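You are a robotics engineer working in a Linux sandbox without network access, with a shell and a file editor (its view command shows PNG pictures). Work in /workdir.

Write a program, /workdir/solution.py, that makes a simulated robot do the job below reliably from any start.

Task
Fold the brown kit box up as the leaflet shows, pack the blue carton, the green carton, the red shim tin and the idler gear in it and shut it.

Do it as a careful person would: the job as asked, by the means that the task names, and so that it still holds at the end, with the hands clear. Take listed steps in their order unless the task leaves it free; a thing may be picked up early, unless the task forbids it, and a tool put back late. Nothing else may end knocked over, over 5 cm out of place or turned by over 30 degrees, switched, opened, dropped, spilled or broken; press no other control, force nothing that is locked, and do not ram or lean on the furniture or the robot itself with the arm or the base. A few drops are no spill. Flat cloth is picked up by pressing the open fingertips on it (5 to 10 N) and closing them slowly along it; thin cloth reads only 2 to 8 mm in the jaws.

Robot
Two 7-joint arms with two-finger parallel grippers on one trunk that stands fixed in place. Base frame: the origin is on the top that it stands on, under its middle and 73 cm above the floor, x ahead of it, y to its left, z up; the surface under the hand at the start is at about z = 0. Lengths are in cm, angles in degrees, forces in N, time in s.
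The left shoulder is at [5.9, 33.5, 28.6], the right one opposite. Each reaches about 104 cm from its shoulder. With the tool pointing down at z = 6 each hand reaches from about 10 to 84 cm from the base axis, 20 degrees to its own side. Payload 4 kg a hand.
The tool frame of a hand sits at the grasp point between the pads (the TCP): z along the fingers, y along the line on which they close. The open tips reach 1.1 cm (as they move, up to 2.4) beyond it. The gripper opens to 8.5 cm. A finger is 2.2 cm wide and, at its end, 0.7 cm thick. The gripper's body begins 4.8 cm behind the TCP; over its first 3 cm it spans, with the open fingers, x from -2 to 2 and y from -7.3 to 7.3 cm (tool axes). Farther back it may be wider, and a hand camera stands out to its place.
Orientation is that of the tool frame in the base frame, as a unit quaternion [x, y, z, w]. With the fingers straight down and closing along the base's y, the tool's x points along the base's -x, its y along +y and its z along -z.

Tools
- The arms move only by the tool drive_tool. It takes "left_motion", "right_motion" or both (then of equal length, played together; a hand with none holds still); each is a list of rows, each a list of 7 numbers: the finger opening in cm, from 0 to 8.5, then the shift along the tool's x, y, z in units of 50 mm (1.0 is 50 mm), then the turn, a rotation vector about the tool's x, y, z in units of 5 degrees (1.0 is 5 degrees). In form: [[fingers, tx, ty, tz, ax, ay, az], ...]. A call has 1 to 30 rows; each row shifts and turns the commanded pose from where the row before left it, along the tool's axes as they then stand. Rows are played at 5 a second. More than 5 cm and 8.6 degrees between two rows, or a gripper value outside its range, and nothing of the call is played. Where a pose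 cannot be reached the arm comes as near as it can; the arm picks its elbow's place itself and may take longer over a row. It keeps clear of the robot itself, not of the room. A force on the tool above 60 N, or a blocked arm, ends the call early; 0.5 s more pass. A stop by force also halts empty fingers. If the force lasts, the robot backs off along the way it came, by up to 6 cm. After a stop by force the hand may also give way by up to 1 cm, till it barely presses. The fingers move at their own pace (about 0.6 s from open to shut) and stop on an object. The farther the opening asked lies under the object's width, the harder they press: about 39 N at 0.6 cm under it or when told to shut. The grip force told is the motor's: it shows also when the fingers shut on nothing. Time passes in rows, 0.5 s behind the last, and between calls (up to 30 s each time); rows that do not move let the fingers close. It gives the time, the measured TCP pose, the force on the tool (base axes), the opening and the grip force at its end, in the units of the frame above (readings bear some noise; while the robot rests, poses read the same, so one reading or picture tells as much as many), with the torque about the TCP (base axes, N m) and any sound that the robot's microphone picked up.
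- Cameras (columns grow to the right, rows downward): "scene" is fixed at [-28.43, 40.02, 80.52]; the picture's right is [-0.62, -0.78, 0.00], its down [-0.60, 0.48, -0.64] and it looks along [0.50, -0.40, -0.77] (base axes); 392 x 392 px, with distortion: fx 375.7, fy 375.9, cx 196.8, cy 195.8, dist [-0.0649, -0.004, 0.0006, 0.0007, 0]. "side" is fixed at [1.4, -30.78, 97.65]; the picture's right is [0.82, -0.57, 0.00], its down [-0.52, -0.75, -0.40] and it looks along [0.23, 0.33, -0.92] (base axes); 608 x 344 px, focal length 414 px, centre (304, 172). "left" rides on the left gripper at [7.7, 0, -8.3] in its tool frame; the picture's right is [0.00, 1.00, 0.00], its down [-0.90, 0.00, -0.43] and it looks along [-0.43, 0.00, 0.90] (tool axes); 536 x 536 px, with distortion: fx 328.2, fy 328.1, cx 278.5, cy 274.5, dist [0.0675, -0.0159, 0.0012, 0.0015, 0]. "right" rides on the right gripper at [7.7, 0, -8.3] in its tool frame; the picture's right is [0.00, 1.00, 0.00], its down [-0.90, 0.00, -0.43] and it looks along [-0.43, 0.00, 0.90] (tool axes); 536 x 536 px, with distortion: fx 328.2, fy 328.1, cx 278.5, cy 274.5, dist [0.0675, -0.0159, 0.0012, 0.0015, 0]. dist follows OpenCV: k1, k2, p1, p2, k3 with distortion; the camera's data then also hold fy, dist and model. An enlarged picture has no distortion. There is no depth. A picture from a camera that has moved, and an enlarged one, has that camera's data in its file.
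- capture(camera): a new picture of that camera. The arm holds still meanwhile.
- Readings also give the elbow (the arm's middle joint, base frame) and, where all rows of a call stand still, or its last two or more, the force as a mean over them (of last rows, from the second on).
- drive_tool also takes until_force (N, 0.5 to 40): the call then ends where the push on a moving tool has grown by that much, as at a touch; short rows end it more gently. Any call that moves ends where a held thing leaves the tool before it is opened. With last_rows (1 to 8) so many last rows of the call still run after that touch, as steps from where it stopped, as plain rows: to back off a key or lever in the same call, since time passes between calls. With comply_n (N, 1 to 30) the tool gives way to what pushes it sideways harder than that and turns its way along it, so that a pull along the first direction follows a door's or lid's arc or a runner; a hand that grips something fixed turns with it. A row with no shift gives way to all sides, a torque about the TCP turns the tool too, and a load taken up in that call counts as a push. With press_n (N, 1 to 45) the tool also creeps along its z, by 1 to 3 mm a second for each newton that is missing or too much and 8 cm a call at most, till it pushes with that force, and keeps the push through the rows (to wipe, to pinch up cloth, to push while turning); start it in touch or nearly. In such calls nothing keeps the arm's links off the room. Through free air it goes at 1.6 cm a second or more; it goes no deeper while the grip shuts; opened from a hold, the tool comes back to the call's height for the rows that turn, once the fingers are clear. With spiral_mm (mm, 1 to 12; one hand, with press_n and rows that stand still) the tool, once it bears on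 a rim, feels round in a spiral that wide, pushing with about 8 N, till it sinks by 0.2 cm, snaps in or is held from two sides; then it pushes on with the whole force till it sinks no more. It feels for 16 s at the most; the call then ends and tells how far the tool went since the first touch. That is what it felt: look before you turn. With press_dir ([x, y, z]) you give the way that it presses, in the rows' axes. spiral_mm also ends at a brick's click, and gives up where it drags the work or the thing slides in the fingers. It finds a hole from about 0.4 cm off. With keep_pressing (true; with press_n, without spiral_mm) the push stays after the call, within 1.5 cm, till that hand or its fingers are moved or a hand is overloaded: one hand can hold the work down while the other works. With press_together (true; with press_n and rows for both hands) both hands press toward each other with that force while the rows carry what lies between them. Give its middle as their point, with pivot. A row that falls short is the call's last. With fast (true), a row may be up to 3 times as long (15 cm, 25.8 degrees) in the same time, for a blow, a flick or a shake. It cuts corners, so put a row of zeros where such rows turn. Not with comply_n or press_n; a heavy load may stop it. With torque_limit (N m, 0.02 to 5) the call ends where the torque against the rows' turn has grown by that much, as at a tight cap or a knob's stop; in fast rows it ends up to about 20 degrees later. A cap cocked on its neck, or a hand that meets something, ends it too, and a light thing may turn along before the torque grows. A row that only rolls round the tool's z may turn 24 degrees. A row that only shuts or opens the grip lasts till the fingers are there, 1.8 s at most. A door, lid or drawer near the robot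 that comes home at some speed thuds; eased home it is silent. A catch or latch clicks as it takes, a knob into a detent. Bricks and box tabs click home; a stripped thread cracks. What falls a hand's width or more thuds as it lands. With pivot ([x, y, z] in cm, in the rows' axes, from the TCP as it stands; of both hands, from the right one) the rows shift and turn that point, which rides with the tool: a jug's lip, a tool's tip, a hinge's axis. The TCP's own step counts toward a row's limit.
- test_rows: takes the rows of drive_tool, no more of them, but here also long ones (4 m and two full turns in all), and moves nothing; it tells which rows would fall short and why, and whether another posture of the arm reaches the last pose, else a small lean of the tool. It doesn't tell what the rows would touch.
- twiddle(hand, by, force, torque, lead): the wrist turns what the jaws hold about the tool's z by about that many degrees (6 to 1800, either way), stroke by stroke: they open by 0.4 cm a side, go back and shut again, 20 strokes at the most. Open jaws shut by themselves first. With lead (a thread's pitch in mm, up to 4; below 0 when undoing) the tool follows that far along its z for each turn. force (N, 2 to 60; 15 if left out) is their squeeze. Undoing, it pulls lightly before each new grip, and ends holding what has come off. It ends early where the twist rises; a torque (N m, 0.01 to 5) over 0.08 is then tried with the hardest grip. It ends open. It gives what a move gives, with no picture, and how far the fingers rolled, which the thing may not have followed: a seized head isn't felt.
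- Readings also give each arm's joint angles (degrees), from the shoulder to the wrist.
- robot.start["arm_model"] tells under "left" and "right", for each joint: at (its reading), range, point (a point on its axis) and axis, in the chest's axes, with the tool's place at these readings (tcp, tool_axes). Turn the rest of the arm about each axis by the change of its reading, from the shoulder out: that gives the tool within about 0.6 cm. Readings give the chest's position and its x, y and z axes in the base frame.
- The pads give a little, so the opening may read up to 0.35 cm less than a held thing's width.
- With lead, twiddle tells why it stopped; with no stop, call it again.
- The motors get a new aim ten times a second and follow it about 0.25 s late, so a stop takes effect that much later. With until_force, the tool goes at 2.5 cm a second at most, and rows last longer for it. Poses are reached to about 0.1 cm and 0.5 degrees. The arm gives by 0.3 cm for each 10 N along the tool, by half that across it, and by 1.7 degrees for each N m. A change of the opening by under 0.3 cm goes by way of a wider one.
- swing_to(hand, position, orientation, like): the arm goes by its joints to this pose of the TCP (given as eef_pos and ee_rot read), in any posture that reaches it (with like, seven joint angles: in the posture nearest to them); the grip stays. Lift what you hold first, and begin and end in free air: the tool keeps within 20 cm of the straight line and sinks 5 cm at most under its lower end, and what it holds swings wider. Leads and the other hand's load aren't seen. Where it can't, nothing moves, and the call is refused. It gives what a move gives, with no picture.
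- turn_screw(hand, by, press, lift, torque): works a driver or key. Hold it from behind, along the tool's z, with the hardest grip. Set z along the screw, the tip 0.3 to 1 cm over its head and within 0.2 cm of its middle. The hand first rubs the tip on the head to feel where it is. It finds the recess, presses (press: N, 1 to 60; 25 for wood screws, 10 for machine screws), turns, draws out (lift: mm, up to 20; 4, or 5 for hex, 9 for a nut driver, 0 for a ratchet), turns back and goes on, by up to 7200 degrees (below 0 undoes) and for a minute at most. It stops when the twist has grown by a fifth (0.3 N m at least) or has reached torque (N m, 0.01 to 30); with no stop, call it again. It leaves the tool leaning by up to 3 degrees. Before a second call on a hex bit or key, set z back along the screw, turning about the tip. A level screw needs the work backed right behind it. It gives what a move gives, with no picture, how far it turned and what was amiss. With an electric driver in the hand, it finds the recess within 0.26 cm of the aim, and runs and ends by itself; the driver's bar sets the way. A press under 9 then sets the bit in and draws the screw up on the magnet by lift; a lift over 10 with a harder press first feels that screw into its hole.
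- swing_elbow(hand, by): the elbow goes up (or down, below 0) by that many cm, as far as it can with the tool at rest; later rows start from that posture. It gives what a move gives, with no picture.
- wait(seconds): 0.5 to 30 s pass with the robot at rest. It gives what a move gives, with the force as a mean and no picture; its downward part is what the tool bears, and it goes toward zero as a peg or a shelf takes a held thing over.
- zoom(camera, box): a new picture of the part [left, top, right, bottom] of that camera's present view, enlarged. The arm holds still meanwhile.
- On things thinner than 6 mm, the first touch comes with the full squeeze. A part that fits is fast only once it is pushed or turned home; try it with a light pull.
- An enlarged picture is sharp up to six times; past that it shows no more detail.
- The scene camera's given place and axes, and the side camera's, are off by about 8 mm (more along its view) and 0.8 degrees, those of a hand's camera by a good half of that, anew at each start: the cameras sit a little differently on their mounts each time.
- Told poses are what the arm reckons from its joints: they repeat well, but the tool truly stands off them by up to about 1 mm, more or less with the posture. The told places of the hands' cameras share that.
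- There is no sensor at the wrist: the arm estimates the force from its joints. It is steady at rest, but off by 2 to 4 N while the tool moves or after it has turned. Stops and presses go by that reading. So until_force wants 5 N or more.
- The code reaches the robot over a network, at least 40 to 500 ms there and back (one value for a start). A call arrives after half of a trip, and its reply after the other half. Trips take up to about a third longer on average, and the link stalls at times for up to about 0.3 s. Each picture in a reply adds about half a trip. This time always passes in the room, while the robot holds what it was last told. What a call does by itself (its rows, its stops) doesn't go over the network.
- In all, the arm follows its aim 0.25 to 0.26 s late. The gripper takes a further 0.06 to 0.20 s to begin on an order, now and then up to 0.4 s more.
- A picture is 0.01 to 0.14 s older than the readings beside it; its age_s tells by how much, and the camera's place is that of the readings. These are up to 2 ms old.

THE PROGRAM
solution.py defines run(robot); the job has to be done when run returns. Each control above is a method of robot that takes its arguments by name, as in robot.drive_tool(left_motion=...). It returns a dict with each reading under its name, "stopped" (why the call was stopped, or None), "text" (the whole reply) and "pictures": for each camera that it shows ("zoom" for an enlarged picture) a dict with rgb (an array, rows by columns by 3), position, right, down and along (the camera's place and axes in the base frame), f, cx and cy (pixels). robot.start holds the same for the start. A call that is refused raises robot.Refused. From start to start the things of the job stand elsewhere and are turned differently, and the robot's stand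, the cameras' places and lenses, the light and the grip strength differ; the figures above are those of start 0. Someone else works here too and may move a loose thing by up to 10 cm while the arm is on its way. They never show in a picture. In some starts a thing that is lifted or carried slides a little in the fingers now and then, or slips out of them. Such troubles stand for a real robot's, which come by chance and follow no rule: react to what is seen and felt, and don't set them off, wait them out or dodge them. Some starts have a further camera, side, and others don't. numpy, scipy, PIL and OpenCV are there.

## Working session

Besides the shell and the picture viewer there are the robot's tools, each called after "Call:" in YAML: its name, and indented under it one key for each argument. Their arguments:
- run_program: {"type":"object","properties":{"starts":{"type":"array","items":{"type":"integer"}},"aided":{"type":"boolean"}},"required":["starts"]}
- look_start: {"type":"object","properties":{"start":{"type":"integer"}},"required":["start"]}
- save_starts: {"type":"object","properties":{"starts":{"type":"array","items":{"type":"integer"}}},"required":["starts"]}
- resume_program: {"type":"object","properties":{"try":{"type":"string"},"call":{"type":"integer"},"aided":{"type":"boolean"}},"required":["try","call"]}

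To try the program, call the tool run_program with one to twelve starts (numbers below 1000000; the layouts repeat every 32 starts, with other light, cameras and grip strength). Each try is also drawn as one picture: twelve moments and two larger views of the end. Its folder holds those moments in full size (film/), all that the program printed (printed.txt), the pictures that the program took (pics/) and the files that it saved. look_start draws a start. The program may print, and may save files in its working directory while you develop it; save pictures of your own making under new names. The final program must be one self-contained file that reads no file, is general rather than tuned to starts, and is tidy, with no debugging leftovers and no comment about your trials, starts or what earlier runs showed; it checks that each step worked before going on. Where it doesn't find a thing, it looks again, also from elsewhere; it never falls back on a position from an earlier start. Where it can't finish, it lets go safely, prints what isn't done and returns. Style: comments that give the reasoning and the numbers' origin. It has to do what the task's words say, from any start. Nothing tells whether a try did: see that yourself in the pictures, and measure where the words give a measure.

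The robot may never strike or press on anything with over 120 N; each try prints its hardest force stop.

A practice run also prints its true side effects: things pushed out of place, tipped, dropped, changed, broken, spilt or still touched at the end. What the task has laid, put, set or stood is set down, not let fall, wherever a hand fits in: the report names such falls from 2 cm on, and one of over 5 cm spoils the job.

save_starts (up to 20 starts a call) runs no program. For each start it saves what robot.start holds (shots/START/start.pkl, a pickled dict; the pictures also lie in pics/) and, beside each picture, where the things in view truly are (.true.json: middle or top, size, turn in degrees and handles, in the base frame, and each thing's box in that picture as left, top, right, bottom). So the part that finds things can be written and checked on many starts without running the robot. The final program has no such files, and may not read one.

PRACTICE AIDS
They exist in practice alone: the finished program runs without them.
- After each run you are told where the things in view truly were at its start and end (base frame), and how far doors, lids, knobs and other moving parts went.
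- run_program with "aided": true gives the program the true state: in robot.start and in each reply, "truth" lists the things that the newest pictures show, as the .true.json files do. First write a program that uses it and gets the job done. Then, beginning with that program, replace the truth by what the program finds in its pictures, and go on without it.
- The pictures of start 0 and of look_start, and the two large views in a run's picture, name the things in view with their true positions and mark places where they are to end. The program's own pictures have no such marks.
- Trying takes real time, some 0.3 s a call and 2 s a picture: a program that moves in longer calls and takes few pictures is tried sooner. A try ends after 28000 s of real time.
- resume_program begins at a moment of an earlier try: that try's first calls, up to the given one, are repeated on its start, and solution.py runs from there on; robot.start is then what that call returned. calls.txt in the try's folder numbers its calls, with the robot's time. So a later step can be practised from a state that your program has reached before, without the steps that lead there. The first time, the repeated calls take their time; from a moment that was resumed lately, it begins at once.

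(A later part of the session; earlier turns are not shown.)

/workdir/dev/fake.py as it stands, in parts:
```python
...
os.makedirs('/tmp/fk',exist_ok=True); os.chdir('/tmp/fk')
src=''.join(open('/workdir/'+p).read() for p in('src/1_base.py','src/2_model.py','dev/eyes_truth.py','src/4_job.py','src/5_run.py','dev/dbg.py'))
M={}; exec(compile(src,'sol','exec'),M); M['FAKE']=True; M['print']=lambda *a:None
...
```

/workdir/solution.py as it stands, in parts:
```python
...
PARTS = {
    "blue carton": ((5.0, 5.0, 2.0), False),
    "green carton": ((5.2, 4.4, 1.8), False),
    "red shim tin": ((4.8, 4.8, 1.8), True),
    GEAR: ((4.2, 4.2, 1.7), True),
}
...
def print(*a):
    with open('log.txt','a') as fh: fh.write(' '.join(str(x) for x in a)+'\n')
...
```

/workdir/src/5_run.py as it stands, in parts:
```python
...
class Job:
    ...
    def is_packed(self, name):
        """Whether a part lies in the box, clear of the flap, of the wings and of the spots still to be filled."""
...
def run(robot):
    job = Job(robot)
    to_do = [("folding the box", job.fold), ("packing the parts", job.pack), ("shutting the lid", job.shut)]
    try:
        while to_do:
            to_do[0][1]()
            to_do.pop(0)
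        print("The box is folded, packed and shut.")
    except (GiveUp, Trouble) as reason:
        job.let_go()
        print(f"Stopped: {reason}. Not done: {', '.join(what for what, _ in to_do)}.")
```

```bash
cd /workdir && python3 - <<'EOF'
def sub(p,a,b):
    t=open(p).read(); assert t.count(a)==1,(p,a,t.count(a)); open(p,'w').write(t.replace(a,b))
sub('src/5_run.py','''        print(f"Stopped: {reason}. Not done: {', '.join(what for what, _ in to_do)}.")''',
'''        print(f"Stopped: {reason}. Not done: {', '.join(what for what, _ in to_do)}.")
        for name in PARTS:
            if name not in job.eyes.parts or not job.is_packed(name):
                print(f"The {name} is not packed.")''')
EOF
tail -c 200 src/5_run.py | od -c | tail -3; ./mk final; awk 'length>120{print FILENAME": "FNR": "length}' solution.py; wc -l solution.py
```

```text
0000260   {   n   a   m   e   }       i   s       n   o   t       p   a
0000300   c   k   e   d   .   "   )  \n
0000310
solution.py: 330: 121
solution.py: 331: 124
solution.py: 343: 123
solution.py: 563: 124
solution.py: 570: 122
solution.py: 624: 122
solution.py: 629: 121
solution.py: 742: 121
solution.py: 948: 121
solution.py: 1462: 123
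1575 solution.py
```

Call:
run_program:
  starts: [114,115,116,117,118,119,120,121,122,123,124,125]

```text
start 114: the program ran to its end; ended at 710 s after 366 calls; force stops 0; side effects: none; picture: runs/080_start114/film.png
truly, at the start (base frame, cm): brown kit box middle [18.1, 2.9, 0.2], turned 103.0 degrees; blue carton middle [26.0, -28.5, 1.0], turned -41.0 degrees; brown kit box inside top [18.0, 2.9, 0.3], turned 103.0 degrees; green carton middle [18.4, -20.0, 0.9], turned -146.0 degrees; red shim tin middle [19.7, 28.6, 0.9], turned 144.0 degrees; idler gear middle [34.7, 26.7, 0.9], turned 112.0 degrees; brown kit box left front ear middle [29.7, -6.0, 0.2], turned to -0.0 degrees (shut 90.0, open 0.0); brown kit box left side middle [20.7, -8.1, 0.2], turned to 0.0 degrees (shut 90.0, open 0.0); brown kit box inner wall middle [31.8, 6.0, 0.2], turned to 0.0 degrees (shut 90.0, open 0.0); brown kit box wall top middle [29.4, 5.5, 0.2], turned to -0.0 degrees (shut 90.0, open 0.0); brown kit box front wall middle [27.0, 4.9, 0.2], turned to -0.0 degrees (shut 90.0, open 0.0); brown kit box right front ear middle [24.7, 16.0, 0.2], turned to -0.0 degrees (shut 90.0, open 0.0); brown kit box left back ear middle [11.9, -10.1, 0.2], turned to 0.0 degrees (shut 90.0, open 0.0)
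truly, at the end (base frame, cm): brown kit box middle [33.2, 0.0, 0.2], turned 113.0 degrees; blue carton middle [36.9, -2.4, 1.3], turned -66.0 degrees; brown kit box inside top [33.1, -0.1, 0.3], turned 113.0 degrees; green carton middle [29.1, 2.5, 1.2], turned -67.0 degrees; red shim tin middle [32.5, -4.2, 2.6], turned -83.0 degrees; idler gear middle [34.3, 4.5, 1.2], turned 146.0 degrees; brown kit box left lid wing middle [36.3, -8.0, 3.9], turned to 94.9 degrees (shut 90.0, open 0.0); brown kit box wall top middle [39.3, 2.6, 4.5], turned to 84.2 degrees (shut 90.0, open 0.0); brown kit box lid flap middle [38.5, 2.2, 4.7], turned to 90.7 degrees (shut 90.0, open 0.0); brown kit box right front ear middle [36.7, 8.5, 2.4], turned to 89.5 degrees (shut 90.0, open 0.0); brown kit box left side middle [36.9, -8.5, 2.3], turned to 88.9 degrees (shut 90.0, open 0.0); brown kit box right lid wing middle [29.5, 7.7, 3.9], turned to 93.9 degrees (shut 90.0, open 0.0); brown kit box left front ear middle [41.9, -3.4, 2.4], turned to 89.5 degrees (shut 90.0, open 0.0); brown kit box lid middle [32.5, -0.4, 5.4], turned to 85.1 degrees (shut 90.0, open 0.0); brown kit box front wall middle [39.6, 2.7, 2.3], turned to 89.3 degrees (shut 90.0, open 0.0); brown kit box inner wall middle [39.0, 2.4, 2.4], turned to 94.8 degrees (shut 90.0, open 0.0)
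truly, parts that move: brown kit box left front ear turns from 90 (shut) to 0 (open) degrees: -0 at the start, -71 to 160.2 on the way, 89.5 at the end; brown kit box left side turns from 90 (shut) to 0 (open) degrees: 0 at the start, 0 to 158.5 on the way, 88.9 at the end; brown kit box inner wall turns from 90 (shut) to 0 (open) degrees: 0 at the start, 0 to 109.7 on the way, 94.8 at the end; brown kit box wall top turns from 90 (shut) to 0 (open) degrees: -0 at the start, -0 to 96.9 on the way, 84.2 at the end; brown kit box front wall turns from 90 (shut) to 0 (open) degrees: -0 at the start, -0 to 90.6 on the way, 89.3 at the end; brown kit box right front ear turns from 90 (shut) to 0 (open) degrees: -0 at the start, -69.1 to 161 on the way, 89.5 at the end; brown kit box left back ear turns from 90 (shut) to 0 (open) degrees: 0 at the start, -70.9 to 162.3 on the way, 89.2 at the end; brown kit box right side turns from 90 (shut) to 0 (open) degrees: 0 at the start, 0 to 157.9 on the way, 88.9 at the end
Trouble while trying to pack the red shim tin: the red shim tin slipped out
Stopped: could not shut the lid. Not done: shutting the lid.

start 115: the program ran to its end; ended at 636 s after 295 calls; force stops 0; side effects: none; picture: runs/080_start115/film.png
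truly, at the start (base frame, cm): brown kit box middle [20.6, -1.6, 0.2], turned 58.0 degrees; blue carton middle [34.4, -22.9, 1.0], turned -80.0 degrees; brown kit box inside top [20.4, -1.5, 0.3], turned 58.0 degrees; green carton middle [9.2, -23.5, 0.9], turned -107.0 degrees; red shim tin middle [22.4, 35.3, 0.9], turned 36.0 degrees; idler gear middle [21.1, 22.9, 0.9], turned -113.0 degrees; brown kit box inner wall middle [32.5, -9.0, 0.2], turned to 0.0 degrees (shut 90.0, open 0.0); brown kit box right front ear middle [34.4, 3.1, 0.2], turned to -0.0 degrees (shut 90.0, open 0.0); brown kit box wall top middle [30.4, -7.7, 0.2], turned to -0.0 degrees (shut 90.0, open 0.0); brown kit box right side middle [26.5, 8.0, 0.2], turned to 0.0 degrees (shut 90.0, open 0.0); brown kit box front wall middle [28.3, -6.4, 0.2], turned to -0.0 degrees (shut 90.0, open 0.0); brown kit box left front ear middle [22.5, -16.1, 0.2], turned to -0.0 degrees (shut 90.0, open 0.0); brown kit box right back ear middle [18.9, 12.8, 0.2], turned to 0.0 degrees (shut 90.0, open 0.0)
truly, at the end (base frame, cm): brown kit box middle [30.9, -1.2, 0.2], turned 110.0 degrees; blue carton middle [32.1, 3.2, 1.3], turned -70.0 degrees; brown kit box inside top [30.8, -1.3, 0.3], turned 110.0 degrees; green carton middle [29.1, -5.7, 1.2], turned -70.0 degrees; red shim tin middle [26.7, 1.1, 1.2], turned 55.0 degrees; idler gear middle [34.6, -3.7, 1.2], turned -133.0 degrees; brown kit box left lid wing middle [33.4, -9.4, 2.7], turned to 95.5 degrees (shut 90.0, open 0.0); brown kit box right front ear middle [34.9, 7.1, 2.3], turned to 89.5 degrees (shut 90.0, open 0.0); brown kit box left side middle [34.0, -9.8, 2.3], turned to 89.3 degrees (shut 90.0, open 0.0); brown kit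 box wall top middle [37.1, 1.0, 4.5], turned to 85.0 degrees (shut 90.0, open 0.0); brown kit box left front ear middle [39.3, -5.0, 2.3], turned to 89.5 degrees (shut 90.0, open 0.0); brown kit box front wall middle [37.5, 1.2, 2.3], turned to 89.3 degrees (shut 90.0, open 0.0); brown kit box inner wall middle [36.8, 0.9, 2.4], turned to 94.0 degrees (shut 90.0, open 0.0); brown kit box lid flap middle [36.4, 0.8, 2.4], turned to 85.4 degrees (shut 90.0, open 0.0); brown kit box right lid wing middle [27.6, 6.7, 2.7], turned to 94.3 degrees (shut 90.0, open 0.0); brown kit box right side middle [27.8, 7.4, 2.3], turned to 89.3 degrees (shut 90.0, open 0.0)
truly, parts that move: brown kit box inner wall turns from 90 (shut) to 0 (open) degrees: 0 at the start, 0 to 109.1 on the way, 94 at the end; brown kit box right front ear turns from 90 (shut) to 0 (open) degrees: -0 at the start, -70.4 to 159.6 on the way, 89.5 at the end; brown kit box wall top turns from 90 (shut) to 0 (open) degrees: -0 at the start, -0 to 98.2 on the way, 85 at the end; brown kit box right side turns from 90 (shut) to 0 (open) degrees: 0 at the start, -0.1 to 158.3 on the way, 89.3 at the end; brown kit box front wall turns from 90 (shut) to 0 (open) degrees: -0 at the start, -0.1 to 90.6 on the way, 89.3 at the end; brown kit box left front ear turns from 90 (shut) to 0 (open) degrees: -0 at the start, -69.7 to 161.1 on the way, 89.5 at the end; brown kit box right back ear turns from 90 (shut) to 0 (open) degrees: 0 at the start, -70.4 to 162.3 on the way, 89.5 at the end; brown kit box right lid wing turns from 90 (shut) to 0 (open) degrees: 0 at the start, -0.2 to 170.3 on the way, 94.3 at the end
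Trouble while trying to pack the green carton: the green carton slipped out
The box is folded, packed and shut.

start 116: the program ran to its end; ended at 550 s after 295 calls; force stops 0; side effects: none; picture: runs/080_start116/film.png
truly, at the start (base frame, cm): brown kit box middle [21.6, 5.4, 0.2], turned 118.0 degrees; blue carton middle [6.3, -17.8, 1.0], turned 63.0 degrees; brown kit box inside top [21.4, 5.4, 0.3], turned 118.0 degrees; green carton middle [18.0, -27.7, 0.9], turned -80.0 degrees; red shim tin middle [21.4, 23.1, 0.9], turned 88.0 degrees; idler gear middle [36.5, 32.3, 0.9], turned -84.0 degrees; brown kit box left front ear middle [35.1, -0.2, 0.2], turned to -0.0 degrees (shut 90.0, open 0.0); brown kit box left side middle [26.9, -4.5, 0.2], turned to 0.0 degrees (shut 90.0, open 0.0); brown kit box inner wall middle [33.9, 12.0, 0.2], turned to 0.0 degrees (shut 90.0, open 0.0); brown kit box wall top middle [31.8, 10.9, 0.2], turned to -0.0 degrees (shut 90.0, open 0.0); brown kit box right front ear middle [24.5, 19.8, 0.2], turned to -0.0 degrees (shut 90.0, open 0.0); brown kit box front wall middle [29.6, 9.7, 0.2], turned to -0.0 degrees (shut 90.0, open 0.0); brown kit box left back ear middle [18.9, -8.8, 0.2], turned to 0.0 degrees (shut 90.0, open 0.0); brown kit box right side middle [16.3, 15.4, 0.2], turned to 0.0 degrees (shut 90.0, open 0.0); brown kit box back wall middle [13.6, 1.2, 0.2], turned to -0.0 degrees (shut 90.0, open 0.0); brown kit box left lid wing middle [10.6, -12.1, 0.2], turned to 0.0 degrees (shut 90.0, open 0.0)
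truly, at the end (base frame, cm): brown kit box middle [31.2, -1.1, 0.2], turned 110.0 degrees; blue carton middle [34.6, -3.9, 1.3], turned 20.0 degrees; brown kit box inside top [31.0, -1.2, 0.3], turned 110.0 degrees; green carton middle [29.3, -6.0, 1.2], turned -69.0 degrees; red shim tin middle [27.0, 1.1, 1.2], turned 129.0 degrees; idler gear middle [32.4, 3.2, 1.2], turned -62.0 degrees; brown kit box left lid wing middle [33.7, -9.3, 2.8], turned to 95.0 degrees (shut 90.0, open 0.0); brown kit box right front ear middle [35.1, 7.2, 2.3], turned to 89.5 degrees (shut 90.0, open 0.0); brown kit box left side middle [34.4, -9.7, 2.3], turned to 89.6 degrees (shut 90.0, open 0.0); brown kit box wall top middle [37.4, 1.2, 4.5], turned to 85.3 degrees (shut 90.0, open 0.0); brown kit box left front ear middle [39.6, -4.9, 2.3], turned to 89.5 degrees (shut 90.0, open 0.0); brown kit box front wall middle [37.7, 1.3, 2.3], turned to 89.3 degrees (shut 90.0, open 0.0); brown kit box lid flap middle [36.6, 0.9, 2.6], turned to 85.9 degrees (shut 90.0, open 0.0); brown kit box inner wall middle [37.0, 1.0, 2.4], turned to 93.7 degrees (shut 90.0, open 0.0); brown kit box right lid wing middle [27.7, 6.8, 2.8], turned to 92.9 degrees (shut 90.0, open 0.0); brown kit box right side middle [28.0, 7.5, 2.3], turned to 89.2 degrees (shut 90.0, open 0.0)
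truly, parts that move: brown kit box left front ear turns from 90 (shut) to 0 (open) degrees: -0 at the start, -69.7 to 160.2 on the way, 89.5 at the end; brown kit box left side turns from 90 (shut) to 0 (open) degrees: 0 at the start, -0.1 to 158.1 on the way, 89.6 at the end; brown kit box inner wall turns from 90 (shut) to 0 (open) degrees: 0 at the start, 0 to 107 on the way, 93.7 at the end; brown kit box wall top turns from 90 (shut) to 0 (open) degrees: -0 at the start, -0.2 to 97.6 on the way, 85.3 at the end; brown kit box right front ear turns from 90 (shut) to 0 (open) degrees: -0 at the start, -68.5 to 160.7 on the way, 89.5 at the end; brown kit box front wall turns from 90 (shut) to 0 (open) degrees: -0 at the start, -0 to 90.7 on the way, 89.3 at the end; brown kit box left back ear turns from 90 (shut) to 0 (open) degrees: 0 at the start, -69.7 to 164.8 on the way, 89.3 at the end; brown kit box right side turns from 90 (shut) to 0 (open) degrees: 0 at the start, 0 to 157.7 on the way, 89.2 at the end
The box is folded, packed and shut.

start 117: the program ran to its end; ended at 620 s after 275 calls; force stops 0; side effects: none; picture: runs/080_start117/film.png
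truly, at the start (base frame, cm): brown kit box middle [18.8, -0.8, 0.2], turned 73.0 degrees; blue carton middle [31.4, -21.3, 1.0], turned -91.0 degrees; brown kit box inside top [18.6, -0.7, 0.3], turned 73.0 degrees; green carton middle [26.8, -28.9, 0.9], turned -34.0 degrees; red shim tin middle [29.7, 21.4, 0.9], turned -155.0 degrees; idler gear middle [22.7, 30.9, 0.9], turned 160.0 degrees; brown kit box right front ear middle [31.0, 7.2, 0.2], turned to -0.0 degrees (shut 90.0, open 0.0); brown kit box right side middle [22.2, 10.0, 0.2], turned to 0.0 degrees (shut 90.0, open 0.0); brown kit box inner wall middle [32.2, -5.0, 0.2], turned to 0.0 degrees (shut 90.0, open 0.0); brown kit box wall top middle [29.8, -4.2, 0.2], turned to -0.0 degrees (shut 90.0, open 0.0); brown kit box front wall middle [27.5, -3.5, 0.2], turned to -0.0 degrees (shut 90.0, open 0.0); brown kit box left front ear middle [24.3, -14.3, 0.2], turned to -0.0 degrees (shut 90.0, open 0.0); brown kit box right back ear middle [13.5, 12.7, 0.2], turned to 0.0 degrees (shut 90.0, open 0.0)
truly, at the end (base frame, cm): brown kit box middle [31.1, -1.2, 0.2], turned 109.0 degrees; blue carton middle [32.7, 3.1, 1.3], turned -71.0 degrees; brown kit box inside top [31.0, -1.3, 0.3], turned 109.0 degrees; green carton middle [26.8, 1.2, 1.2], turned 19.0 degrees; red shim tin middle [34.7, -4.0, 1.2], turned -127.0 degrees; idler gear middle [29.4, -5.6, 1.2], turned 177.0 degrees; brown kit box left lid wing middle [33.5, -9.5, 2.8], turned to 92.8 degrees (shut 90.0, open 0.0); brown kit box left side middle [34.1, -9.9, 2.3], turned to 89.2 degrees (shut 90.0, open 0.0); brown kit box right front ear middle [35.2, 7.0, 2.3], turned to 89.5 degrees (shut 90.0, open 0.0); brown kit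 box wall top middle [37.4, 0.9, 4.5], turned to 86.4 degrees (shut 90.0, open 0.0); brown kit box left front ear middle [39.5, -5.2, 2.3], turned to 89.5 degrees (shut 90.0, open 0.0); brown kit box right lid wing middle [27.9, 6.7, 2.8], turned to 95.4 degrees (shut 90.0, open 0.0); brown kit box front wall middle [37.7, 1.0, 2.3], turned to 89.3 degrees (shut 90.0, open 0.0); brown kit box lid flap middle [36.6, 0.6, 2.6], turned to 85.9 degrees (shut 90.0, open 0.0); brown kit box inner wall middle [37.0, 0.8, 2.4], turned to 92.6 degrees (shut 90.0, open 0.0); brown kit box right side middle [28.1, 7.4, 2.3], turned to 89.2 degrees (shut 90.0, open 0.0)
truly, parts that move: brown kit box right front ear turns from 90 (shut) to 0 (open) degrees: -0 at the start, -68.8 to 161.3 on the way, 89.5 at the end; brown kit box right side turns from 90 (shut) to 0 (open) degrees: 0 at the start, 0 to 157.8 on the way, 89.2 at the end; brown kit box inner wall turns from 90 (shut) to 0 (open) degrees: 0 at the start, -0.5 to 107.9 on the way, 92.6 at the end; brown kit box wall top turns from 90 (shut) to 0 (open) degrees: -0 at the start, -0.2 to 98.1 on the way, 86.4 at the end; brown kit box front wall turns from 90 (shut) to 0 (open) degrees: -0 at the start, -0.1 to 90.6 on the way, 89.3 at the end; brown kit box left front ear turns from 90 (shut) to 0 (open) degrees: -0 at the start, -70.1 to 159.9 on the way, 89.5 at the end; brown kit box right back ear turns from 90 (shut) to 0 (open) degrees: 0 at the start, -68.7 to 163.6 on the way, 89.3 at the end; brown kit box right lid wing turns from 90 (shut) to 0 (open) degrees: 0 at the start, 0 to 172 on the way, 95.4 at the end
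The box is folded, packed and shut.

start 118: the program ran to its end; ended at 625 s after 268 calls; force stops 0; side effects: none; picture: runs/080_start118/film.png
truly, at the start (base frame, cm): brown kit box middle [23.6, 2.4, 0.2], turned 96.0 degrees; blue carton middle [32.7, -19.1, 1.0], turned -15.0 degrees; brown kit box inside top [23.4, 2.4, 0.3], turned 96.0 degrees; green carton middle [20.2, -21.1, 0.9], turned -126.0 degrees; red shim tin middle [31.5, 25.6, 0.9], turned 62.0 degrees; idler gear middle [12.4, 25.2, 0.9], turned 132.0 degrees; brown kit box right front ear middle [31.7, 14.5, 0.2], turned to -0.0 degrees (shut 90.0, open 0.0); brown kit box left front ear middle [33.9, -7.9, 0.2], turned to -0.0 degrees (shut 90.0, open 0.0); brown kit box inner wall middle [37.5, 3.8, 0.2], turned to 0.0 degrees (shut 90.0, open 0.0); brown kit box wall top middle [35.1, 3.5, 0.2], turned to -0.0 degrees (shut 90.0, open 0.0); brown kit box left side middle [24.7, -8.9, 0.2], turned to 0.0 degrees (shut 90.0, open 0.0); brown kit box front wall middle [32.6, 3.3, 0.2], turned to -0.0 degrees (shut 90.0, open 0.0); brown kit box right side middle [22.5, 13.7, 0.2], turned to 0.0 degrees (shut 90.0, open 0.0); brown kit box left back ear middle [15.7, -9.7, 0.2], turned to 0.0 degrees (shut 90.0, open 0.0); brown kit box right back ear middle [13.5, 12.8, 0.2], turned to 0.0 degrees (shut 90.0, open 0.0); brown kit box back wall middle [14.5, 1.5, 0.2], turned to -0.0 degrees (shut 90.0, open 0.0)
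truly, at the end (base frame, cm): brown kit box middle [31.0, -1.1, 0.2], turned 110.0 degrees; blue carton middle [31.9, 3.2, 1.3], turned 20.0 degrees; brown kit box inside top [30.8, -1.1, 0.3], turned 110.0 degrees; green carton middle [26.5, 1.3, 1.2], turned -161.0 degrees; red shim tin middle [34.6, -3.6, 1.2], turned 92.0 degrees; idler gear middle [29.2, -5.6, 1.2], turned -169.0 degrees; brown kit box left lid wing middle [33.5, -9.3, 2.8], turned to 93.5 degrees (shut 90.0, open 0.0); brown kit box right front ear middle [35.0, 7.2, 2.3], turned to 89.5 degrees (shut 90.0, open 0.0); brown kit box left side middle [34.1, -9.7, 2.3], turned to 89.2 degrees (shut 90.0, open 0.0); brown kit box wall top middle [37.2, 1.2, 4.5], turned to 83.6 degrees (shut 90.0, open 0.0); brown kit box left front ear middle [39.4, -4.9, 2.3], turned to 89.5 degrees (shut 90.0, open 0.0); brown kit box front wall middle [37.5, 1.3, 2.3], turned to 89.3 degrees (shut 90.0, open 0.0); brown kit box lid flap middle [36.4, 0.9, 2.6], turned to 86.0 degrees (shut 90.0, open 0.0); brown kit box right lid wing middle [27.6, 6.8, 2.8], turned to 95.3 degrees (shut 90.0, open 0.0); brown kit box inner wall middle [36.8, 1.0, 2.4], turned to 95.3 degrees (shut 90.0, open 0.0); brown kit box right side middle [27.9, 7.5, 2.3], turned to 89.2 degrees (shut 90.0, open 0.0)
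truly, parts that move: brown kit box right front ear turns from 90 (shut) to 0 (open) degrees: -0 at the start, -67.9 to 159.6 on the way, 89.5 at the end; brown kit box left front ear turns from 90 (shut) to 0 (open) degrees: -0 at the start, -70.3 to 163 on the way, 89.5 at the end; brown kit box inner wall turns from 90 (shut) to 0 (open) degrees: 0 at the start, 0 to 108.7 on the way, 95.3 at the end; brown kit box wall top turns from 90 (shut) to 0 (open) degrees: -0 at the start, -0 to 98.1 on the way, 83.6 at the end; brown kit box left side turns from 90 (shut) to 0 (open) degrees: 0 at the start, 0 to 158.3 on the way, 89.2 at the end; brown kit box front wall turns from 90 (shut) to 0 (open) degrees: -0 at the start, -0 to 90.6 on the way, 89.3 at the end; brown kit box right side turns from 90 (shut) to 0 (open) degrees: 0 at the start, 0 to 157.5 on the way, 89.2 at the end; brown kit box left back ear turns from 90 (shut) to 0 (open) degrees: 0 at the start, -70.3 to 165.1 on the way, 89.4 at the end
The box is folded, packed and shut.

start 119: the program ran to its end; ended at 566 s after 293 calls; force stops 0; side effects: none; picture: runs/080_start119/film.png
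truly, at the start (base frame, cm): brown kit box middle [17.9, 0.1, 0.2], turned 114.0 degrees; blue carton middle [27.2, -29.9, 1.0], turned 62.0 degrees; brown kit box inside top [17.8, 0.0, 0.3], turned 114.0 degrees; green carton middle [14.6, -29.2, 0.9], turned 101.0 degrees; red shim tin middle [26.8, 23.3, 0.9], turned 110.0 degrees; idler gear middle [10.4, 22.8, 0.9], turned 31.0 degrees; brown kit box left front ear middle [30.9, -6.5, 0.2], turned to -0.0 degrees (shut 90.0, open 0.0); brown kit box inner wall middle [30.8, 5.7, 0.2], turned to 0.0 degrees (shut 90.0, open 0.0); brown kit box wall top middle [28.5, 4.7, 0.2], turned to -0.0 degrees (shut 90.0, open 0.0); brown kit box left side middle [22.4, -10.3, 0.2], turned to 0.0 degrees (shut 90.0, open 0.0); brown kit box front wall middle [26.3, 3.7, 0.2], turned to -0.0 degrees (shut 90.0, open 0.0); brown kit box right front ear middle [21.9, 14.2, 0.2], turned to -0.0 degrees (shut 90.0, open 0.0); brown kit box left back ear middle [14.2, -13.8, 0.2], turned to 0.0 degrees (shut 90.0, open 0.0)
truly, at the end (base frame, cm): brown kit box middle [31.0, -1.2, 0.2], turned 110.0 degrees; blue carton middle [34.5, -3.9, 1.3], turned 110.0 degrees; brown kit box inside top [30.9, -1.2, 0.3], turned 110.0 degrees; green carton middle [29.2, -5.8, 1.2], turned 110.0 degrees; red shim tin middle [32.1, 3.4, 1.2], turned 151.0 degrees; idler gear middle [26.8, 1.2, 1.2], turned 81.0 degrees; brown kit box right front ear middle [35.0, 7.2, 2.3], turned to 89.5 degrees (shut 90.0, open 0.0); brown kit box left lid wing middle [33.6, -9.4, 2.7], turned to 92.7 degrees (shut 90.0, open 0.0); brown kit box left side middle [34.2, -9.8, 2.3], turned to 89.3 degrees (shut 90.0, open 0.0); brown kit box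 wall top middle [37.2, 1.1, 4.5], turned to 81.5 degrees (shut 90.0, open 0.0); brown kit box left front ear middle [39.5, -5.0, 2.3], turned to 89.5 degrees (shut 90.0, open 0.0); brown kit box front wall middle [37.6, 1.2, 2.3], turned to 89.4 degrees (shut 90.0, open 0.0); brown kit box inner wall middle [36.9, 1.0, 2.4], turned to 97.5 degrees (shut 90.0, open 0.0); brown kit box lid flap middle [36.5, 0.8, 2.5], turned to 85.6 degrees (shut 90.0, open 0.0); brown kit box right lid wing middle [27.7, 6.7, 2.7], turned to 95.3 degrees (shut 90.0, open 0.0); brown kit box right side middle [27.9, 7.5, 2.3], turned to 89.3 degrees (shut 90.0, open 0.0)
truly, parts that move: brown kit box left front ear turns from 90 (shut) to 0 (open) degrees: -0 at the start, -69.8 to 158.1 on the way, 89.5 at the end; brown kit box inner wall turns from 90 (shut) to 0 (open) degrees: 0 at the start, 0 to 109.4 on the way, 97.5 at the end; brown kit box wall top turns from 90 (shut) to 0 (open) degrees: -0 at the start, -0 to 96.4 on the way, 81.5 at the end; brown kit box left side turns from 90 (shut) to 0 (open) degrees: 0 at the start, 0 to 158.1 on the way, 89.3 at the end; brown kit box front wall turns from 90 (shut) to 0 (open) degrees: -0 at the start, -0.1 to 90.6 on the way, 89.4 at the end; brown kit box right front ear turns from 90 (shut) to 0 (open) degrees: -0 at the start, -70 to 160.5 on the way, 89.5 at the end; brown kit box left back ear turns from 90 (shut) to 0 (open) degrees: 0 at the start, -69.7 to 161.6 on the way, 89.5 at the end; brown kit box right side turns from 90 (shut) to 0 (open) degrees: 0 at the start, 0 to 158.1 on the way, 89.3 at the end
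Trouble while trying to pack the red shim tin: the red shim tin slipped out
The box is folded, packed and shut.

start 120: the program ran to its end; ended at 528 s after 276 calls; force stops 0; side effects: none; picture: runs/080_start120/film.png
truly, at the start (base frame, cm): brown kit box middle [19.6, 4.0, 0.2], turned 122.0 degrees; blue carton middle [31.1, -20.8, 1.0], turned 138.0 degrees; brown kit box inside top [19.4, 3.9, 0.3], turned 122.0 degrees; green carton middle [13.0, -24.7, 0.9], turned -179.0 degrees; red shim tin middle [35.0, 23.1, 0.9], turned -24.0 degrees; idler gear middle [30.7, 31.6, 0.9], turned -172.0 degrees; brown kit box left front ear middle [33.4, -0.7, 0.2], turned to -0.0 degrees (shut 90.0, open 0.0); brown kit box inner wall middle [31.5, 11.4, 0.2], turned to 0.0 degrees (shut 90.0, open 0.0); brown kit box left side middle [25.5, -5.6, 0.2], turned to 0.0 degrees (shut 90.0, open 0.0); brown kit box wall top middle [29.4, 10.1, 0.2], turned to -0.0 degrees (shut 90.0, open 0.0); brown kit box front wall middle [27.3, 8.8, 0.2], turned to -0.0 degrees (shut 90.0, open 0.0); brown kit box right front ear middle [21.6, 18.5, 0.2], turned to -0.0 degrees (shut 90.0, open 0.0); brown kit box left back ear middle [17.8, -10.3, 0.2], turned to 0.0 degrees (shut 90.0, open 0.0); brown kit box right side middle [13.7, 13.7, 0.2], turned to 0.0 degrees (shut 90.0, open 0.0)
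truly, at the end (base frame, cm): brown kit box middle [30.9, -1.2, 0.2], turned 109.0 degrees; blue carton middle [34.2, -3.9, 1.3], turned 109.0 degrees; brown kit box inside top [30.7, -1.2, 0.3], turned 109.0 degrees; green carton middle [29.3, -5.7, 1.2], turned 109.0 degrees; red shim tin middle [32.0, 3.2, 1.2], turned 6.0 degrees; idler gear middle [27.0, 1.4, 1.2], turned -153.0 degrees; brown kit box left lid wing middle [33.2, -9.4, 2.7], turned to 94.8 degrees (shut 90.0, open 0.0); brown kit box right front ear middle [35.0, 7.1, 2.3], turned to 89.5 degrees (shut 90.0, open 0.0); brown kit box left side middle [33.9, -9.8, 2.3], turned to 89.3 degrees (shut 90.0, open 0.0); brown kit box wall top middle [37.1, 1.0, 4.5], turned to 85.0 degrees (shut 90.0, open 0.0); brown kit box left front ear middle [39.2, -5.1, 2.3], turned to 89.5 degrees (shut 90.0, open 0.0); brown kit box front wall middle [37.4, 1.1, 2.3], turned to 89.3 degrees (shut 90.0, open 0.0); brown kit box right lid wing middle [27.6, 6.7, 2.7], turned to 95.1 degrees (shut 90.0, open 0.0); brown kit box inner wall middle [36.7, 0.9, 2.4], turned to 94.0 degrees (shut 90.0, open 0.0); brown kit box lid flap middle [36.3, 0.7, 2.5], turned to 85.6 degrees (shut 90.0, open 0.0); brown kit box right side middle [27.8, 7.5, 2.3], turned to 89.3 degrees (shut 90.0, open 0.0)
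truly, parts that move: brown kit box left front ear turns from 90 (shut) to 0 (open) degrees: -0 at the start, -68.4 to 160.9 on the way, 89.5 at the end; brown kit box inner wall turns from 90 (shut) to 0 (open) degrees: 0 at the start, 0 to 110.6 on the way, 94 at the end; brown kit box left side turns from 90 (shut) to 0 (open) degrees: 0 at the start, -0.1 to 157.7 on the way, 89.3 at the end; brown kit box wall top turns from 90 (shut) to 0 (open) degrees: -0 at the start, -0.1 to 97.8 on the way, 85 at the end; brown kit box front wall turns from 90 (shut) to 0 (open) degrees: -0 at the start, -0 to 90.7 on the way, 89.3 at the end; brown kit box right front ear turns from 90 (shut) to 0 (open) degrees: -0 at the start, -69 to 160.1 on the way, 89.5 at the end; brown kit box left back ear turns from 90 (shut) to 0 (open) degrees: 0 at the start, -68.4 to 163 on the way, 89.4 at the end; brown kit box right side turns from 90 (shut) to 0 (open) degrees: 0 at the start, 0 to 157.8 on the way, 89.3 at the end
The box is folded, packed and shut.

start 121: the program ran to its end; ended at 704 s after 314 calls; force stops 0; side effects: none; picture: runs/080_start121/film.png
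truly, at the start (base frame, cm): brown kit box middle [21.2, -4.7, 0.2], turned 82.0 degrees; blue carton middle [26.1, -29.7, 1.0], turned 64.0 degrees; brown kit box inside top [21.0, -4.7, 0.3], turned 82.0 degrees; green carton middle [-0.1, -23.8, 0.9], turned 98.0 degrees; red shim tin middle [18.1, 18.5, 0.9], turned 104.0 degrees; idler gear middle [7.8, 15.0, 0.9], turned -94.0 degrees; brown kit box right front ear middle [31.9, 5.2, 0.2], turned to -0.0 degrees (shut 90.0, open 0.0); brown kit box left front ear middle [28.8, -17.2, 0.2], turned to -0.0 degrees (shut 90.0, open 0.0); brown kit box inner wall middle [35.1, -6.6, 0.2], turned to -0.0 degrees (shut 90.0, open 0.0); brown kit box wall top middle [32.6, -6.3, 0.2], turned to -0.0 degrees (shut 90.0, open 0.0); brown kit box front wall middle [30.2, -6.0, 0.2], turned to -0.0 degrees (shut 90.0, open 0.0); brown kit box left side middle [19.6, -15.9, 0.2], turned to 0.0 degrees (shut 90.0, open 0.0); brown kit box right side middle [22.7, 6.5, 0.2], turned to 0.0 degrees (shut 90.0, open 0.0)
truly, at the end (base frame, cm): brown kit box middle [31.3, -1.2, 0.2], turned 109.0 degrees; blue carton middle [34.7, -3.8, 1.3], turned 109.0 degrees; brown kit box inside top [31.1, -1.2, 0.3], turned 109.0 degrees; green carton middle [29.2, -5.6, 1.2], turned 19.0 degrees; red shim tin middle [27.0, 1.3, 1.2], turned 142.0 degrees; idler gear middle [32.6, 3.4, 1.2], turned 15.0 degrees; brown kit box right front ear middle [35.4, 7.1, 2.3], turned to 89.5 degrees (shut 90.0, open 0.0); brown kit box left lid wing middle [33.7, -9.4, 2.7], turned to 95.6 degrees (shut 90.0, open 0.0); brown kit box left side middle [34.4, -9.8, 2.3], turned to 89.4 degrees (shut 90.0, open 0.0); brown kit box wall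 top middle [37.5, 1.0, 4.5], turned to 85.0 degrees (shut 90.0, open 0.0); brown kit box left front ear middle [39.7, -5.1, 2.3], turned to 89.5 degrees (shut 90.0, open 0.0); brown kit box front wall middle [37.8, 1.1, 2.3], turned to 89.3 degrees (shut 90.0, open 0.0); brown kit box inner wall middle [37.2, 0.9, 2.4], turned to 94.0 degrees (shut 90.0, open 0.0); brown kit box right side middle [28.3, 7.5, 2.3], turned to 89.4 degrees (shut 90.0, open 0.0); brown kit box right lid wing middle [28.0, 6.7, 2.7], turned to 95.4 degrees (shut 90.0, open 0.0); brown kit box lid flap middle [36.7, 0.8, 2.4], turned to 85.1 degrees (shut 90.0, open 0.0)
truly, parts that move: brown kit box right front ear turns from 90 (shut) to 0 (open) degrees: -0 at the start, -69.9 to 161.3 on the way, 89.5 at the end; brown kit box left front ear turns from 90 (shut) to 0 (open) degrees: -0 at the start, -71.9 to 160.2 on the way, 89.5 at the end; brown kit box inner wall turns from 90 (shut) to 0 (open) degrees: -0 at the start, -0 to 109.6 on the way, 94 at the end; brown kit box wall top turns from 90 (shut) to 0 (open) degrees: -0 at the start, -0 to 97.7 on the way, 85 at the end; brown kit box front wall turns from 90 (shut) to 0 (open) degrees: -0 at the start, -0 to 90.6 on the way, 89.3 at the end; brown kit box left side turns from 90 (shut) to 0 (open) degrees: 0 at the start, 0 to 158.7 on the way, 89.4 at the end; brown kit box right side turns from 90 (shut) to 0 (open) degrees: 0 at the start, -0.1 to 158.1 on the way, 89.4 at the end; brown kit box right back ear turns from 90 (shut) to 0 (open) degrees: 0 at the start, -69.8 to 162 on the way, 89.4 at the end
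The box is folded, packed and shut.

start 122: the program ran to its end; ended at 609 s after 332 calls; force stops 0; side effects: none; picture: runs/080_start122/film.png
truly, at the start (base frame, cm): brown kit box middle [23.6, 1.4, 0.2], turned 84.0 degrees; blue carton middle [28.5, -28.8, 1.0], turned -161.0 degrees; brown kit box inside top [23.4, 1.4, 0.3], turned 84.0 degrees; green carton middle [25.1, -18.1, 0.9], turned -145.0 degrees; red shim tin middle [20.0, 34.2, 0.9], turned 7.0 degrees; idler gear middle [28.6, 20.2, 0.9], turned 145.0 degrees; brown kit box left front ear middle [31.7, -10.8, 0.2], turned to -0.0 degrees (shut 90.0, open 0.0); brown kit box inner wall middle [37.5, 0.0, 0.2], turned to 0.0 degrees (shut 90.0, open 0.0); brown kit box wall top middle [35.1, 0.2, 0.2], turned to -0.0 degrees (shut 90.0, open 0.0); brown kit box front wall middle [32.6, 0.5, 0.2], turned to -0.0 degrees (shut 90.0, open 0.0); brown kit box left side middle [22.4, -9.8, 0.2], turned to 0.0 degrees (shut 90.0, open 0.0); brown kit box right front ear middle [34.0, 11.7, 0.2], turned to -0.0 degrees (shut 90.0, open 0.0); brown kit box right side middle [24.7, 12.7, 0.2], turned to 0.0 degrees (shut 90.0, open 0.0); brown kit box left back ear middle [13.5, -8.9, 0.2], turned to 0.0 degrees (shut 90.0, open 0.0)
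truly, at the end (base frame, cm): brown kit box middle [31.1, -1.1, 0.2], turned 110.0 degrees; blue carton middle [26.7, 1.4, 1.3], turned -160.0 degrees; brown kit box inside top [30.9, -1.2, 0.3], turned 110.0 degrees; green carton middle [34.6, -3.8, 1.2], turned -69.0 degrees; red shim tin middle [29.2, -5.6, 1.2], turned 3.0 degrees; idler gear middle [32.1, 3.3, 1.2], turned -175.0 degrees; brown kit box left lid wing middle [33.6, -9.3, 2.7], turned to 94.5 degrees (shut 90.0, open 0.0); brown kit box right front ear middle [35.0, 7.3, 2.3], turned to 89.5 degrees (shut 90.0, open 0.0); brown kit box left side middle [34.3, -9.7, 2.3], turned to 89.3 degrees (shut 90.0, open 0.0); brown kit box wall top middle [37.2, 1.2, 4.5], turned to 85.2 degrees (shut 90.0, open 0.0); brown kit box left front ear middle [39.5, -4.9, 2.3], turned to 89.5 degrees (shut 90.0, open 0.0); brown kit box front wall middle [37.6, 1.3, 2.3], turned to 89.3 degrees (shut 90.0, open 0.0); brown kit box inner wall middle [36.9, 1.1, 2.4], turned to 93.8 degrees (shut 90.0, open 0.0); brown kit box lid flap middle [36.5, 0.9, 2.5], turned to 85.7 degrees (shut 90.0, open 0.0); brown kit box right lid wing middle [27.6, 6.8, 2.7], turned to 94.4 degrees (shut 90.0, open 0.0); brown kit box right side middle [27.9, 7.5, 2.3], turned to 89.3 degrees (shut 90.0, open 0.0)
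truly, parts that move: brown kit box left front ear turns from 90 (shut) to 0 (open) degrees: -0 at the start, -69.6 to 159.9 on the way, 89.5 at the end; brown kit box inner wall turns from 90 (shut) to 0 (open) degrees: 0 at the start, 0 to 110.3 on the way, 93.8 at the end; brown kit box wall top turns from 90 (shut) to 0 (open) degrees: -0 at the start, -0 to 98.2 on the way, 85.2 at the end; brown kit box front wall turns from 90 (shut) to 0 (open) degrees: -0 at the start, -0 to 90.7 on the way, 89.3 at the end; brown kit box left side turns from 90 (shut) to 0 (open) degrees: 0 at the start, 0 to 158 on the way, 89.3 at the end; brown kit box right front ear turns from 90 (shut) to 0 (open) degrees: -0 at the start, -68.7 to 159.5 on the way, 89.5 at the end; brown kit box right side turns from 90 (shut) to 0 (open) degrees: 0 at the start, 0 to 157.7 on the way, 89.3 at the end; brown kit box left back ear turns from 90 (shut) to 0 (open) degrees: 0 at the start, -69.6 to 163.3 on the way, 89.3 at the end
Trouble while trying to pack the red shim tin: the red shim tin has moved
The box is folded, packed and shut.

start 123: the program ran to its end; ended at 525 s after 267 calls; force stops 0; side effects: none; picture: runs/080_start123/film.png
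truly, at the start (base frame, cm): brown kit box middle [25.5, -4.3, 0.2], turned 72.0 degrees; blue carton middle [12.3, -24.2, 1.0], turned 84.0 degrees; brown kit box inside top [25.3, -4.2, 0.3], turned 72.0 degrees; green carton middle [30.9, -31.0, 0.9], turned 8.0 degrees; red shim tin middle [10.1, 18.1, 0.9], turned 17.0 degrees; idler gear middle [28.8, 16.7, 0.9], turned 26.0 degrees; brown kit box right front ear middle [37.8, 3.6, 0.2], turned to -0.0 degrees (shut 90.0, open 0.0); brown kit box inner wall middle [38.8, -8.6, 0.2], turned to -0.0 degrees (shut 90.0, open 0.0); brown kit box wall top middle [36.4, -7.9, 0.2], turned to -0.0 degrees (shut 90.0, open 0.0); brown kit box front wall middle [34.1, -7.1, 0.2], turned to -0.0 degrees (shut 90.0, open 0.0); brown kit box right side middle [29.0, 6.5, 0.2], turned to 0.0 degrees (shut 90.0, open 0.0); brown kit box left front ear middle [30.8, -17.9, 0.2], turned to -0.0 degrees (shut 90.0, open 0.0); brown kit box right back ear middle [20.4, 9.3, 0.2], turned to 0.0 degrees (shut 90.0, open 0.0)
truly, at the end (base frame, cm): brown kit box middle [31.4, -1.2, 0.2], turned 110.0 degrees; blue carton middle [29.6, -5.6, 1.3], turned 19.0 degrees; brown kit box inside top [31.2, -1.3, 0.3], turned 110.0 degrees; green carton middle [35.0, -3.8, 1.2], turned 19.0 degrees; red shim tin middle [27.0, 1.4, 1.2], turned 55.0 degrees; idler gear middle [32.7, 3.3, 1.2], turned 66.0 degrees; brown kit box left lid wing middle [33.8, -9.4, 2.8], turned to 94.9 degrees (shut 90.0, open 0.0); brown kit box left side middle [34.5, -9.8, 2.3], turned to 89.2 degrees (shut 90.0, open 0.0); brown kit box right front ear middle [35.4, 7.1, 2.3], turned to 89.5 degrees (shut 90.0, open 0.0); brown kit box wall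 top middle [37.6, 1.0, 4.5], turned to 84.5 degrees (shut 90.0, open 0.0); brown kit box left front ear middle [39.8, -5.1, 2.3], turned to 89.5 degrees (shut 90.0, open 0.0); brown kit box front wall middle [37.9, 1.1, 2.3], turned to 89.3 degrees (shut 90.0, open 0.0); brown kit box right lid wing middle [28.0, 6.8, 2.8], turned to 92.0 degrees (shut 90.0, open 0.0); brown kit box lid flap middle [36.8, 0.7, 2.6], turned to 85.8 degrees (shut 90.0, open 0.0); brown kit box inner wall middle [37.2, 0.9, 2.4], turned to 94.5 degrees (shut 90.0, open 0.0); brown kit box right side middle [28.3, 7.4, 2.3], turned to 89.2 degrees (shut 90.0, open 0.0)
truly, parts that move: brown kit box right front ear turns from 90 (shut) to 0 (open) degrees: -0 at the start, -68.8 to 161.9 on the way, 89.5 at the end; brown kit box inner wall turns from 90 (shut) to 0 (open) degrees: -0 at the start, -0 to 109.5 on the way, 94.5 at the end; brown kit box wall top turns from 90 (shut) to 0 (open) degrees: -0 at the start, -0 to 97.5 on the way, 84.5 at the end; brown kit box front wall turns from 90 (shut) to 0 (open) degrees: -0 at the start, -0 to 90.7 on the way, 89.3 at the end; brown kit box right side turns from 90 (shut) to 0 (open) degrees: 0 at the start, -0.1 to 157.8 on the way, 89.2 at the end; brown kit box left front ear turns from 90 (shut) to 0 (open) degrees: -0 at the start, -70.4 to 158.9 on the way, 89.5 at the end; brown kit box right back ear turns from 90 (shut) to 0 (open) degrees: 0 at the start, -68.8 to 164.8 on the way, 89.4 at the end; brown kit box right lid wing turns from 90 (shut) to 0 (open) degrees: 0 at the start, 0 to 167.4 on the way, 92 at the end
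The box is folded, packed and shut.

start 124: the program ran to its end; ended at 552 s after 270 calls; force stops 0; side effects: none; picture: runs/080_start124/film.png
truly, at the start (base frame, cm): brown kit box middle [24.5, -0.6, 0.2], turned 56.0 degrees; blue carton middle [0.7, -17.4, 1.0], turned 55.0 degrees; brown kit box inside top [24.4, -0.5, 0.3], turned 56.0 degrees; green carton middle [13.1, -22.6, 0.9], turned -67.0 degrees; red shim tin middle [20.4, 21.4, 0.9], turned -125.0 degrees; idler gear middle [24.0, 30.1, 0.9], turned 26.0 degrees; brown kit box inner wall middle [36.2, -8.4, 0.2], turned to 0.0 degrees (shut 90.0, open 0.0); brown kit box wall top middle [34.1, -7.0, 0.2], turned to -0.0 degrees (shut 90.0, open 0.0); brown kit box front wall middle [32.1, -5.6, 0.2], turned to -0.0 degrees (shut 90.0, open 0.0); brown kit box right front ear middle [38.5, 3.7, 0.2], turned to -0.0 degrees (shut 90.0, open 0.0); brown kit box left front ear middle [26.0, -15.1, 0.2], turned to -0.0 degrees (shut 90.0, open 0.0); brown kit box right side middle [30.8, 8.8, 0.2], turned to 0.0 degrees (shut 90.0, open 0.0); brown kit box left side middle [18.2, -10.0, 0.2], turned to 0.0 degrees (shut 90.0, open 0.0); brown kit box right back ear middle [23.3, 13.8, 0.2], turned to 0.0 degrees (shut 90.0, open 0.0); brown kit box back wall middle [16.9, 4.4, 0.2], turned to -0.0 degrees (shut 90.0, open 0.0); brown kit box right lid wing middle [15.3, 17.9, 0.2], turned to 0.0 degrees (shut 90.0, open 0.0)
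truly, at the end (base frame, cm): brown kit box middle [31.2, -1.2, 0.2], turned 110.0 degrees; blue carton middle [27.0, 1.2, 1.3], turned -70.0 degrees; brown kit box inside top [31.0, -1.3, 0.3], turned 110.0 degrees; green carton middle [29.3, -5.8, 1.2], turned -70.0 degrees; red shim tin middle [32.3, 3.1, 1.2], turned -85.0 degrees; idler gear middle [34.6, -3.7, 1.2], turned 5.0 degrees; brown kit box left lid wing middle [33.7, -9.4, 2.7], turned to 94.7 degrees (shut 90.0, open 0.0); brown kit box right front ear middle [35.1, 7.1, 2.3], turned to 89.5 degrees (shut 90.0, open 0.0); brown kit box left side middle [34.3, -9.9, 2.3], turned to 89.3 degrees (shut 90.0, open 0.0); brown kit box wall top middle [37.4, 1.0, 4.5], turned to 85.7 degrees (shut 90.0, open 0.0); brown kit box left front ear middle [39.6, -5.0, 2.3], turned to 89.5 degrees (shut 90.0, open 0.0); brown kit box front wall middle [37.7, 1.1, 2.3], turned to 89.3 degrees (shut 90.0, open 0.0); brown kit box lid flap middle [36.6, 0.7, 2.5], turned to 85.7 degrees (shut 90.0, open 0.0); brown kit box inner wall middle [37.0, 0.9, 2.4], turned to 93.3 degrees (shut 90.0, open 0.0); brown kit box right lid wing middle [27.8, 6.6, 2.7], turned to 95.2 degrees (shut 90.0, open 0.0); brown kit box right side middle [28.0, 7.4, 2.3], turned to 89.4 degrees (shut 90.0, open 0.0)
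truly, parts that move: brown kit box inner wall turns from 90 (shut) to 0 (open) degrees: 0 at the start, 0 to 106.7 on the way, 93.3 at the end; brown kit box wall top turns from 90 (shut) to 0 (open) degrees: -0 at the start, -0 to 97.9 on the way, 85.7 at the end; brown kit box front wall turns from 90 (shut) to 0 (open) degrees: -0 at the start, -0 to 90.7 on the way, 89.3 at the end; brown kit box right front ear turns from 90 (shut) to 0 (open) degrees: -0 at the start, -70.1 to 160.7 on the way, 89.5 at the end; brown kit box left front ear turns from 90 (shut) to 0 (open) degrees: -0 at the start, -69.1 to 159.5 on the way, 89.5 at the end; brown kit box right side turns from 90 (shut) to 0 (open) degrees: 0 at the start, -0.1 to 158.2 on the way, 89.4 at the end; brown kit box left side turns from 90 (shut) to 0 (open) degrees: 0 at the start, 0 to 157.9 on the way, 89.3 at the end; brown kit box right back ear turns from 90 (shut) to 0 (open) degrees: 0 at the start, -70.1 to 164 on the way, 89.3 at the end
The box is folded, packed and shut.

start 125: the program ran to its end; ended at 557 s after 264 calls; force stops 0; side effects: none; picture: runs/080_start125/film.png
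truly, at the start (base frame, cm): brown kit box middle [22.5, 0.5, 0.2], turned 95.0 degrees; blue carton middle [26.0, -25.8, 1.0], turned 0.0 degrees; brown kit box inside top [22.3, 0.4, 0.3], turned 95.0 degrees; green carton middle [17.7, -18.9, 0.9], turned 44.0 degrees; red shim tin middle [34.1, 27.4, 0.9], turned 35.0 degrees; idler gear middle [30.6, 35.8, 0.9], turned -81.0 degrees; brown kit box left front ear middle [32.6, -10.0, 0.2], turned to -0.0 degrees (shut 90.0, open 0.0); brown kit box inner wall middle [36.4, 1.6, 0.2], turned to 0.0 degrees (shut 90.0, open 0.0); brown kit box wall top middle [34.0, 1.4, 0.2], turned to -0.0 degrees (shut 90.0, open 0.0); brown kit box front wall middle [31.5, 1.2, 0.2], turned to -0.0 degrees (shut 90.0, open 0.0); brown kit box left side middle [23.4, -10.8, 0.2], turned to 0.0 degrees (shut 90.0, open 0.0); brown kit box right front ear middle [30.8, 12.5, 0.2], turned to -0.0 degrees (shut 90.0, open 0.0); brown kit box left back ear middle [14.4, -11.5, 0.2], turned to 0.0 degrees (shut 90.0, open 0.0); brown kit box right side middle [21.5, 11.7, 0.2], turned to 0.0 degrees (shut 90.0, open 0.0); brown kit box back wall middle [13.4, -0.3, 0.2], turned to -0.0 degrees (shut 90.0, open 0.0)
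truly, at the end (base frame, cm): brown kit box middle [31.0, -1.2, 0.2], turned 109.0 degrees; blue carton middle [26.7, 1.6, 1.3], turned 19.0 degrees; brown kit box inside top [30.8, -1.2, 0.3], turned 109.0 degrees; green carton middle [29.1, -5.5, 1.2], turned 18.0 degrees; red shim tin middle [31.9, 3.3, 1.2], turned 64.0 degrees; idler gear middle [34.6, -3.6, 1.2], turned -63.0 degrees; brown kit box right front ear middle [35.1, 7.1, 2.3], turned to 89.5 degrees (shut 90.0, open 0.0); brown kit box left lid wing middle [33.3, -9.4, 2.7], turned to 95.7 degrees (shut 90.0, open 0.0); brown kit box left side middle [34.0, -9.8, 2.3], turned to 89.4 degrees (shut 90.0, open 0.0); brown kit box wall top middle [37.2, 1.0, 4.5], turned to 79.5 degrees (shut 90.0, open 0.0); brown kit box left front ear middle [39.3, -5.1, 2.3], turned to 89.5 degrees (shut 90.0, open 0.0); brown kit box front wall middle [37.5, 1.1, 2.3], turned to 89.4 degrees (shut 90.0, open 0.0); brown kit box inner wall middle [36.9, 0.9, 2.5], turned to 99.4 degrees (shut 90.0, open 0.0); brown kit box right side middle [28.0, 7.5, 2.3], turned to 89.4 degrees (shut 90.0, open 0.0); brown kit box right lid wing middle [27.7, 6.7, 2.7], turned to 95.7 degrees (shut 90.0, open 0.0); brown kit box lid flap middle [36.4, 0.7, 2.4], turned to 85.2 degrees (shut 90.0, open 0.0)
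truly, parts that move: brown kit box left front ear turns from 90 (shut) to 0 (open) degrees: -0 at the start, -71.9 to 159.5 on the way, 89.5 at the end; brown kit box inner wall turns from 90 (shut) to 0 (open) degrees: 0 at the start, 0 to 109.1 on the way, 99.4 at the end; brown kit box wall top turns from 90 (shut) to 0 (open) degrees: -0 at the start, -0 to 86.6 on the way, 79.5 at the end; brown kit box front wall turns from 90 (shut) to 0 (open) degrees: -0 at the start, -0 to 90.6 on the way, 89.4 at the end; brown kit box left side turns from 90 (shut) to 0 (open) degrees: 0 at the start, 0 to 158.7 on the way, 89.4 at the end; brown kit box right front ear turns from 90 (shut) to 0 (open) degrees: -0 at the start, -66.6 to 161.8 on the way, 89.5 at the end; brown kit box left back ear turns from 90 (shut) to 0 (open) degrees: 0 at the start, -71.8 to 160.1 on the way, 89.5 at the end; brown kit box right side turns from 90 (shut) to 0 (open) degrees: 0 at the start, 0 to 157.2 on the way, 89.4 at the end
The box is folded, packed and shut.
```

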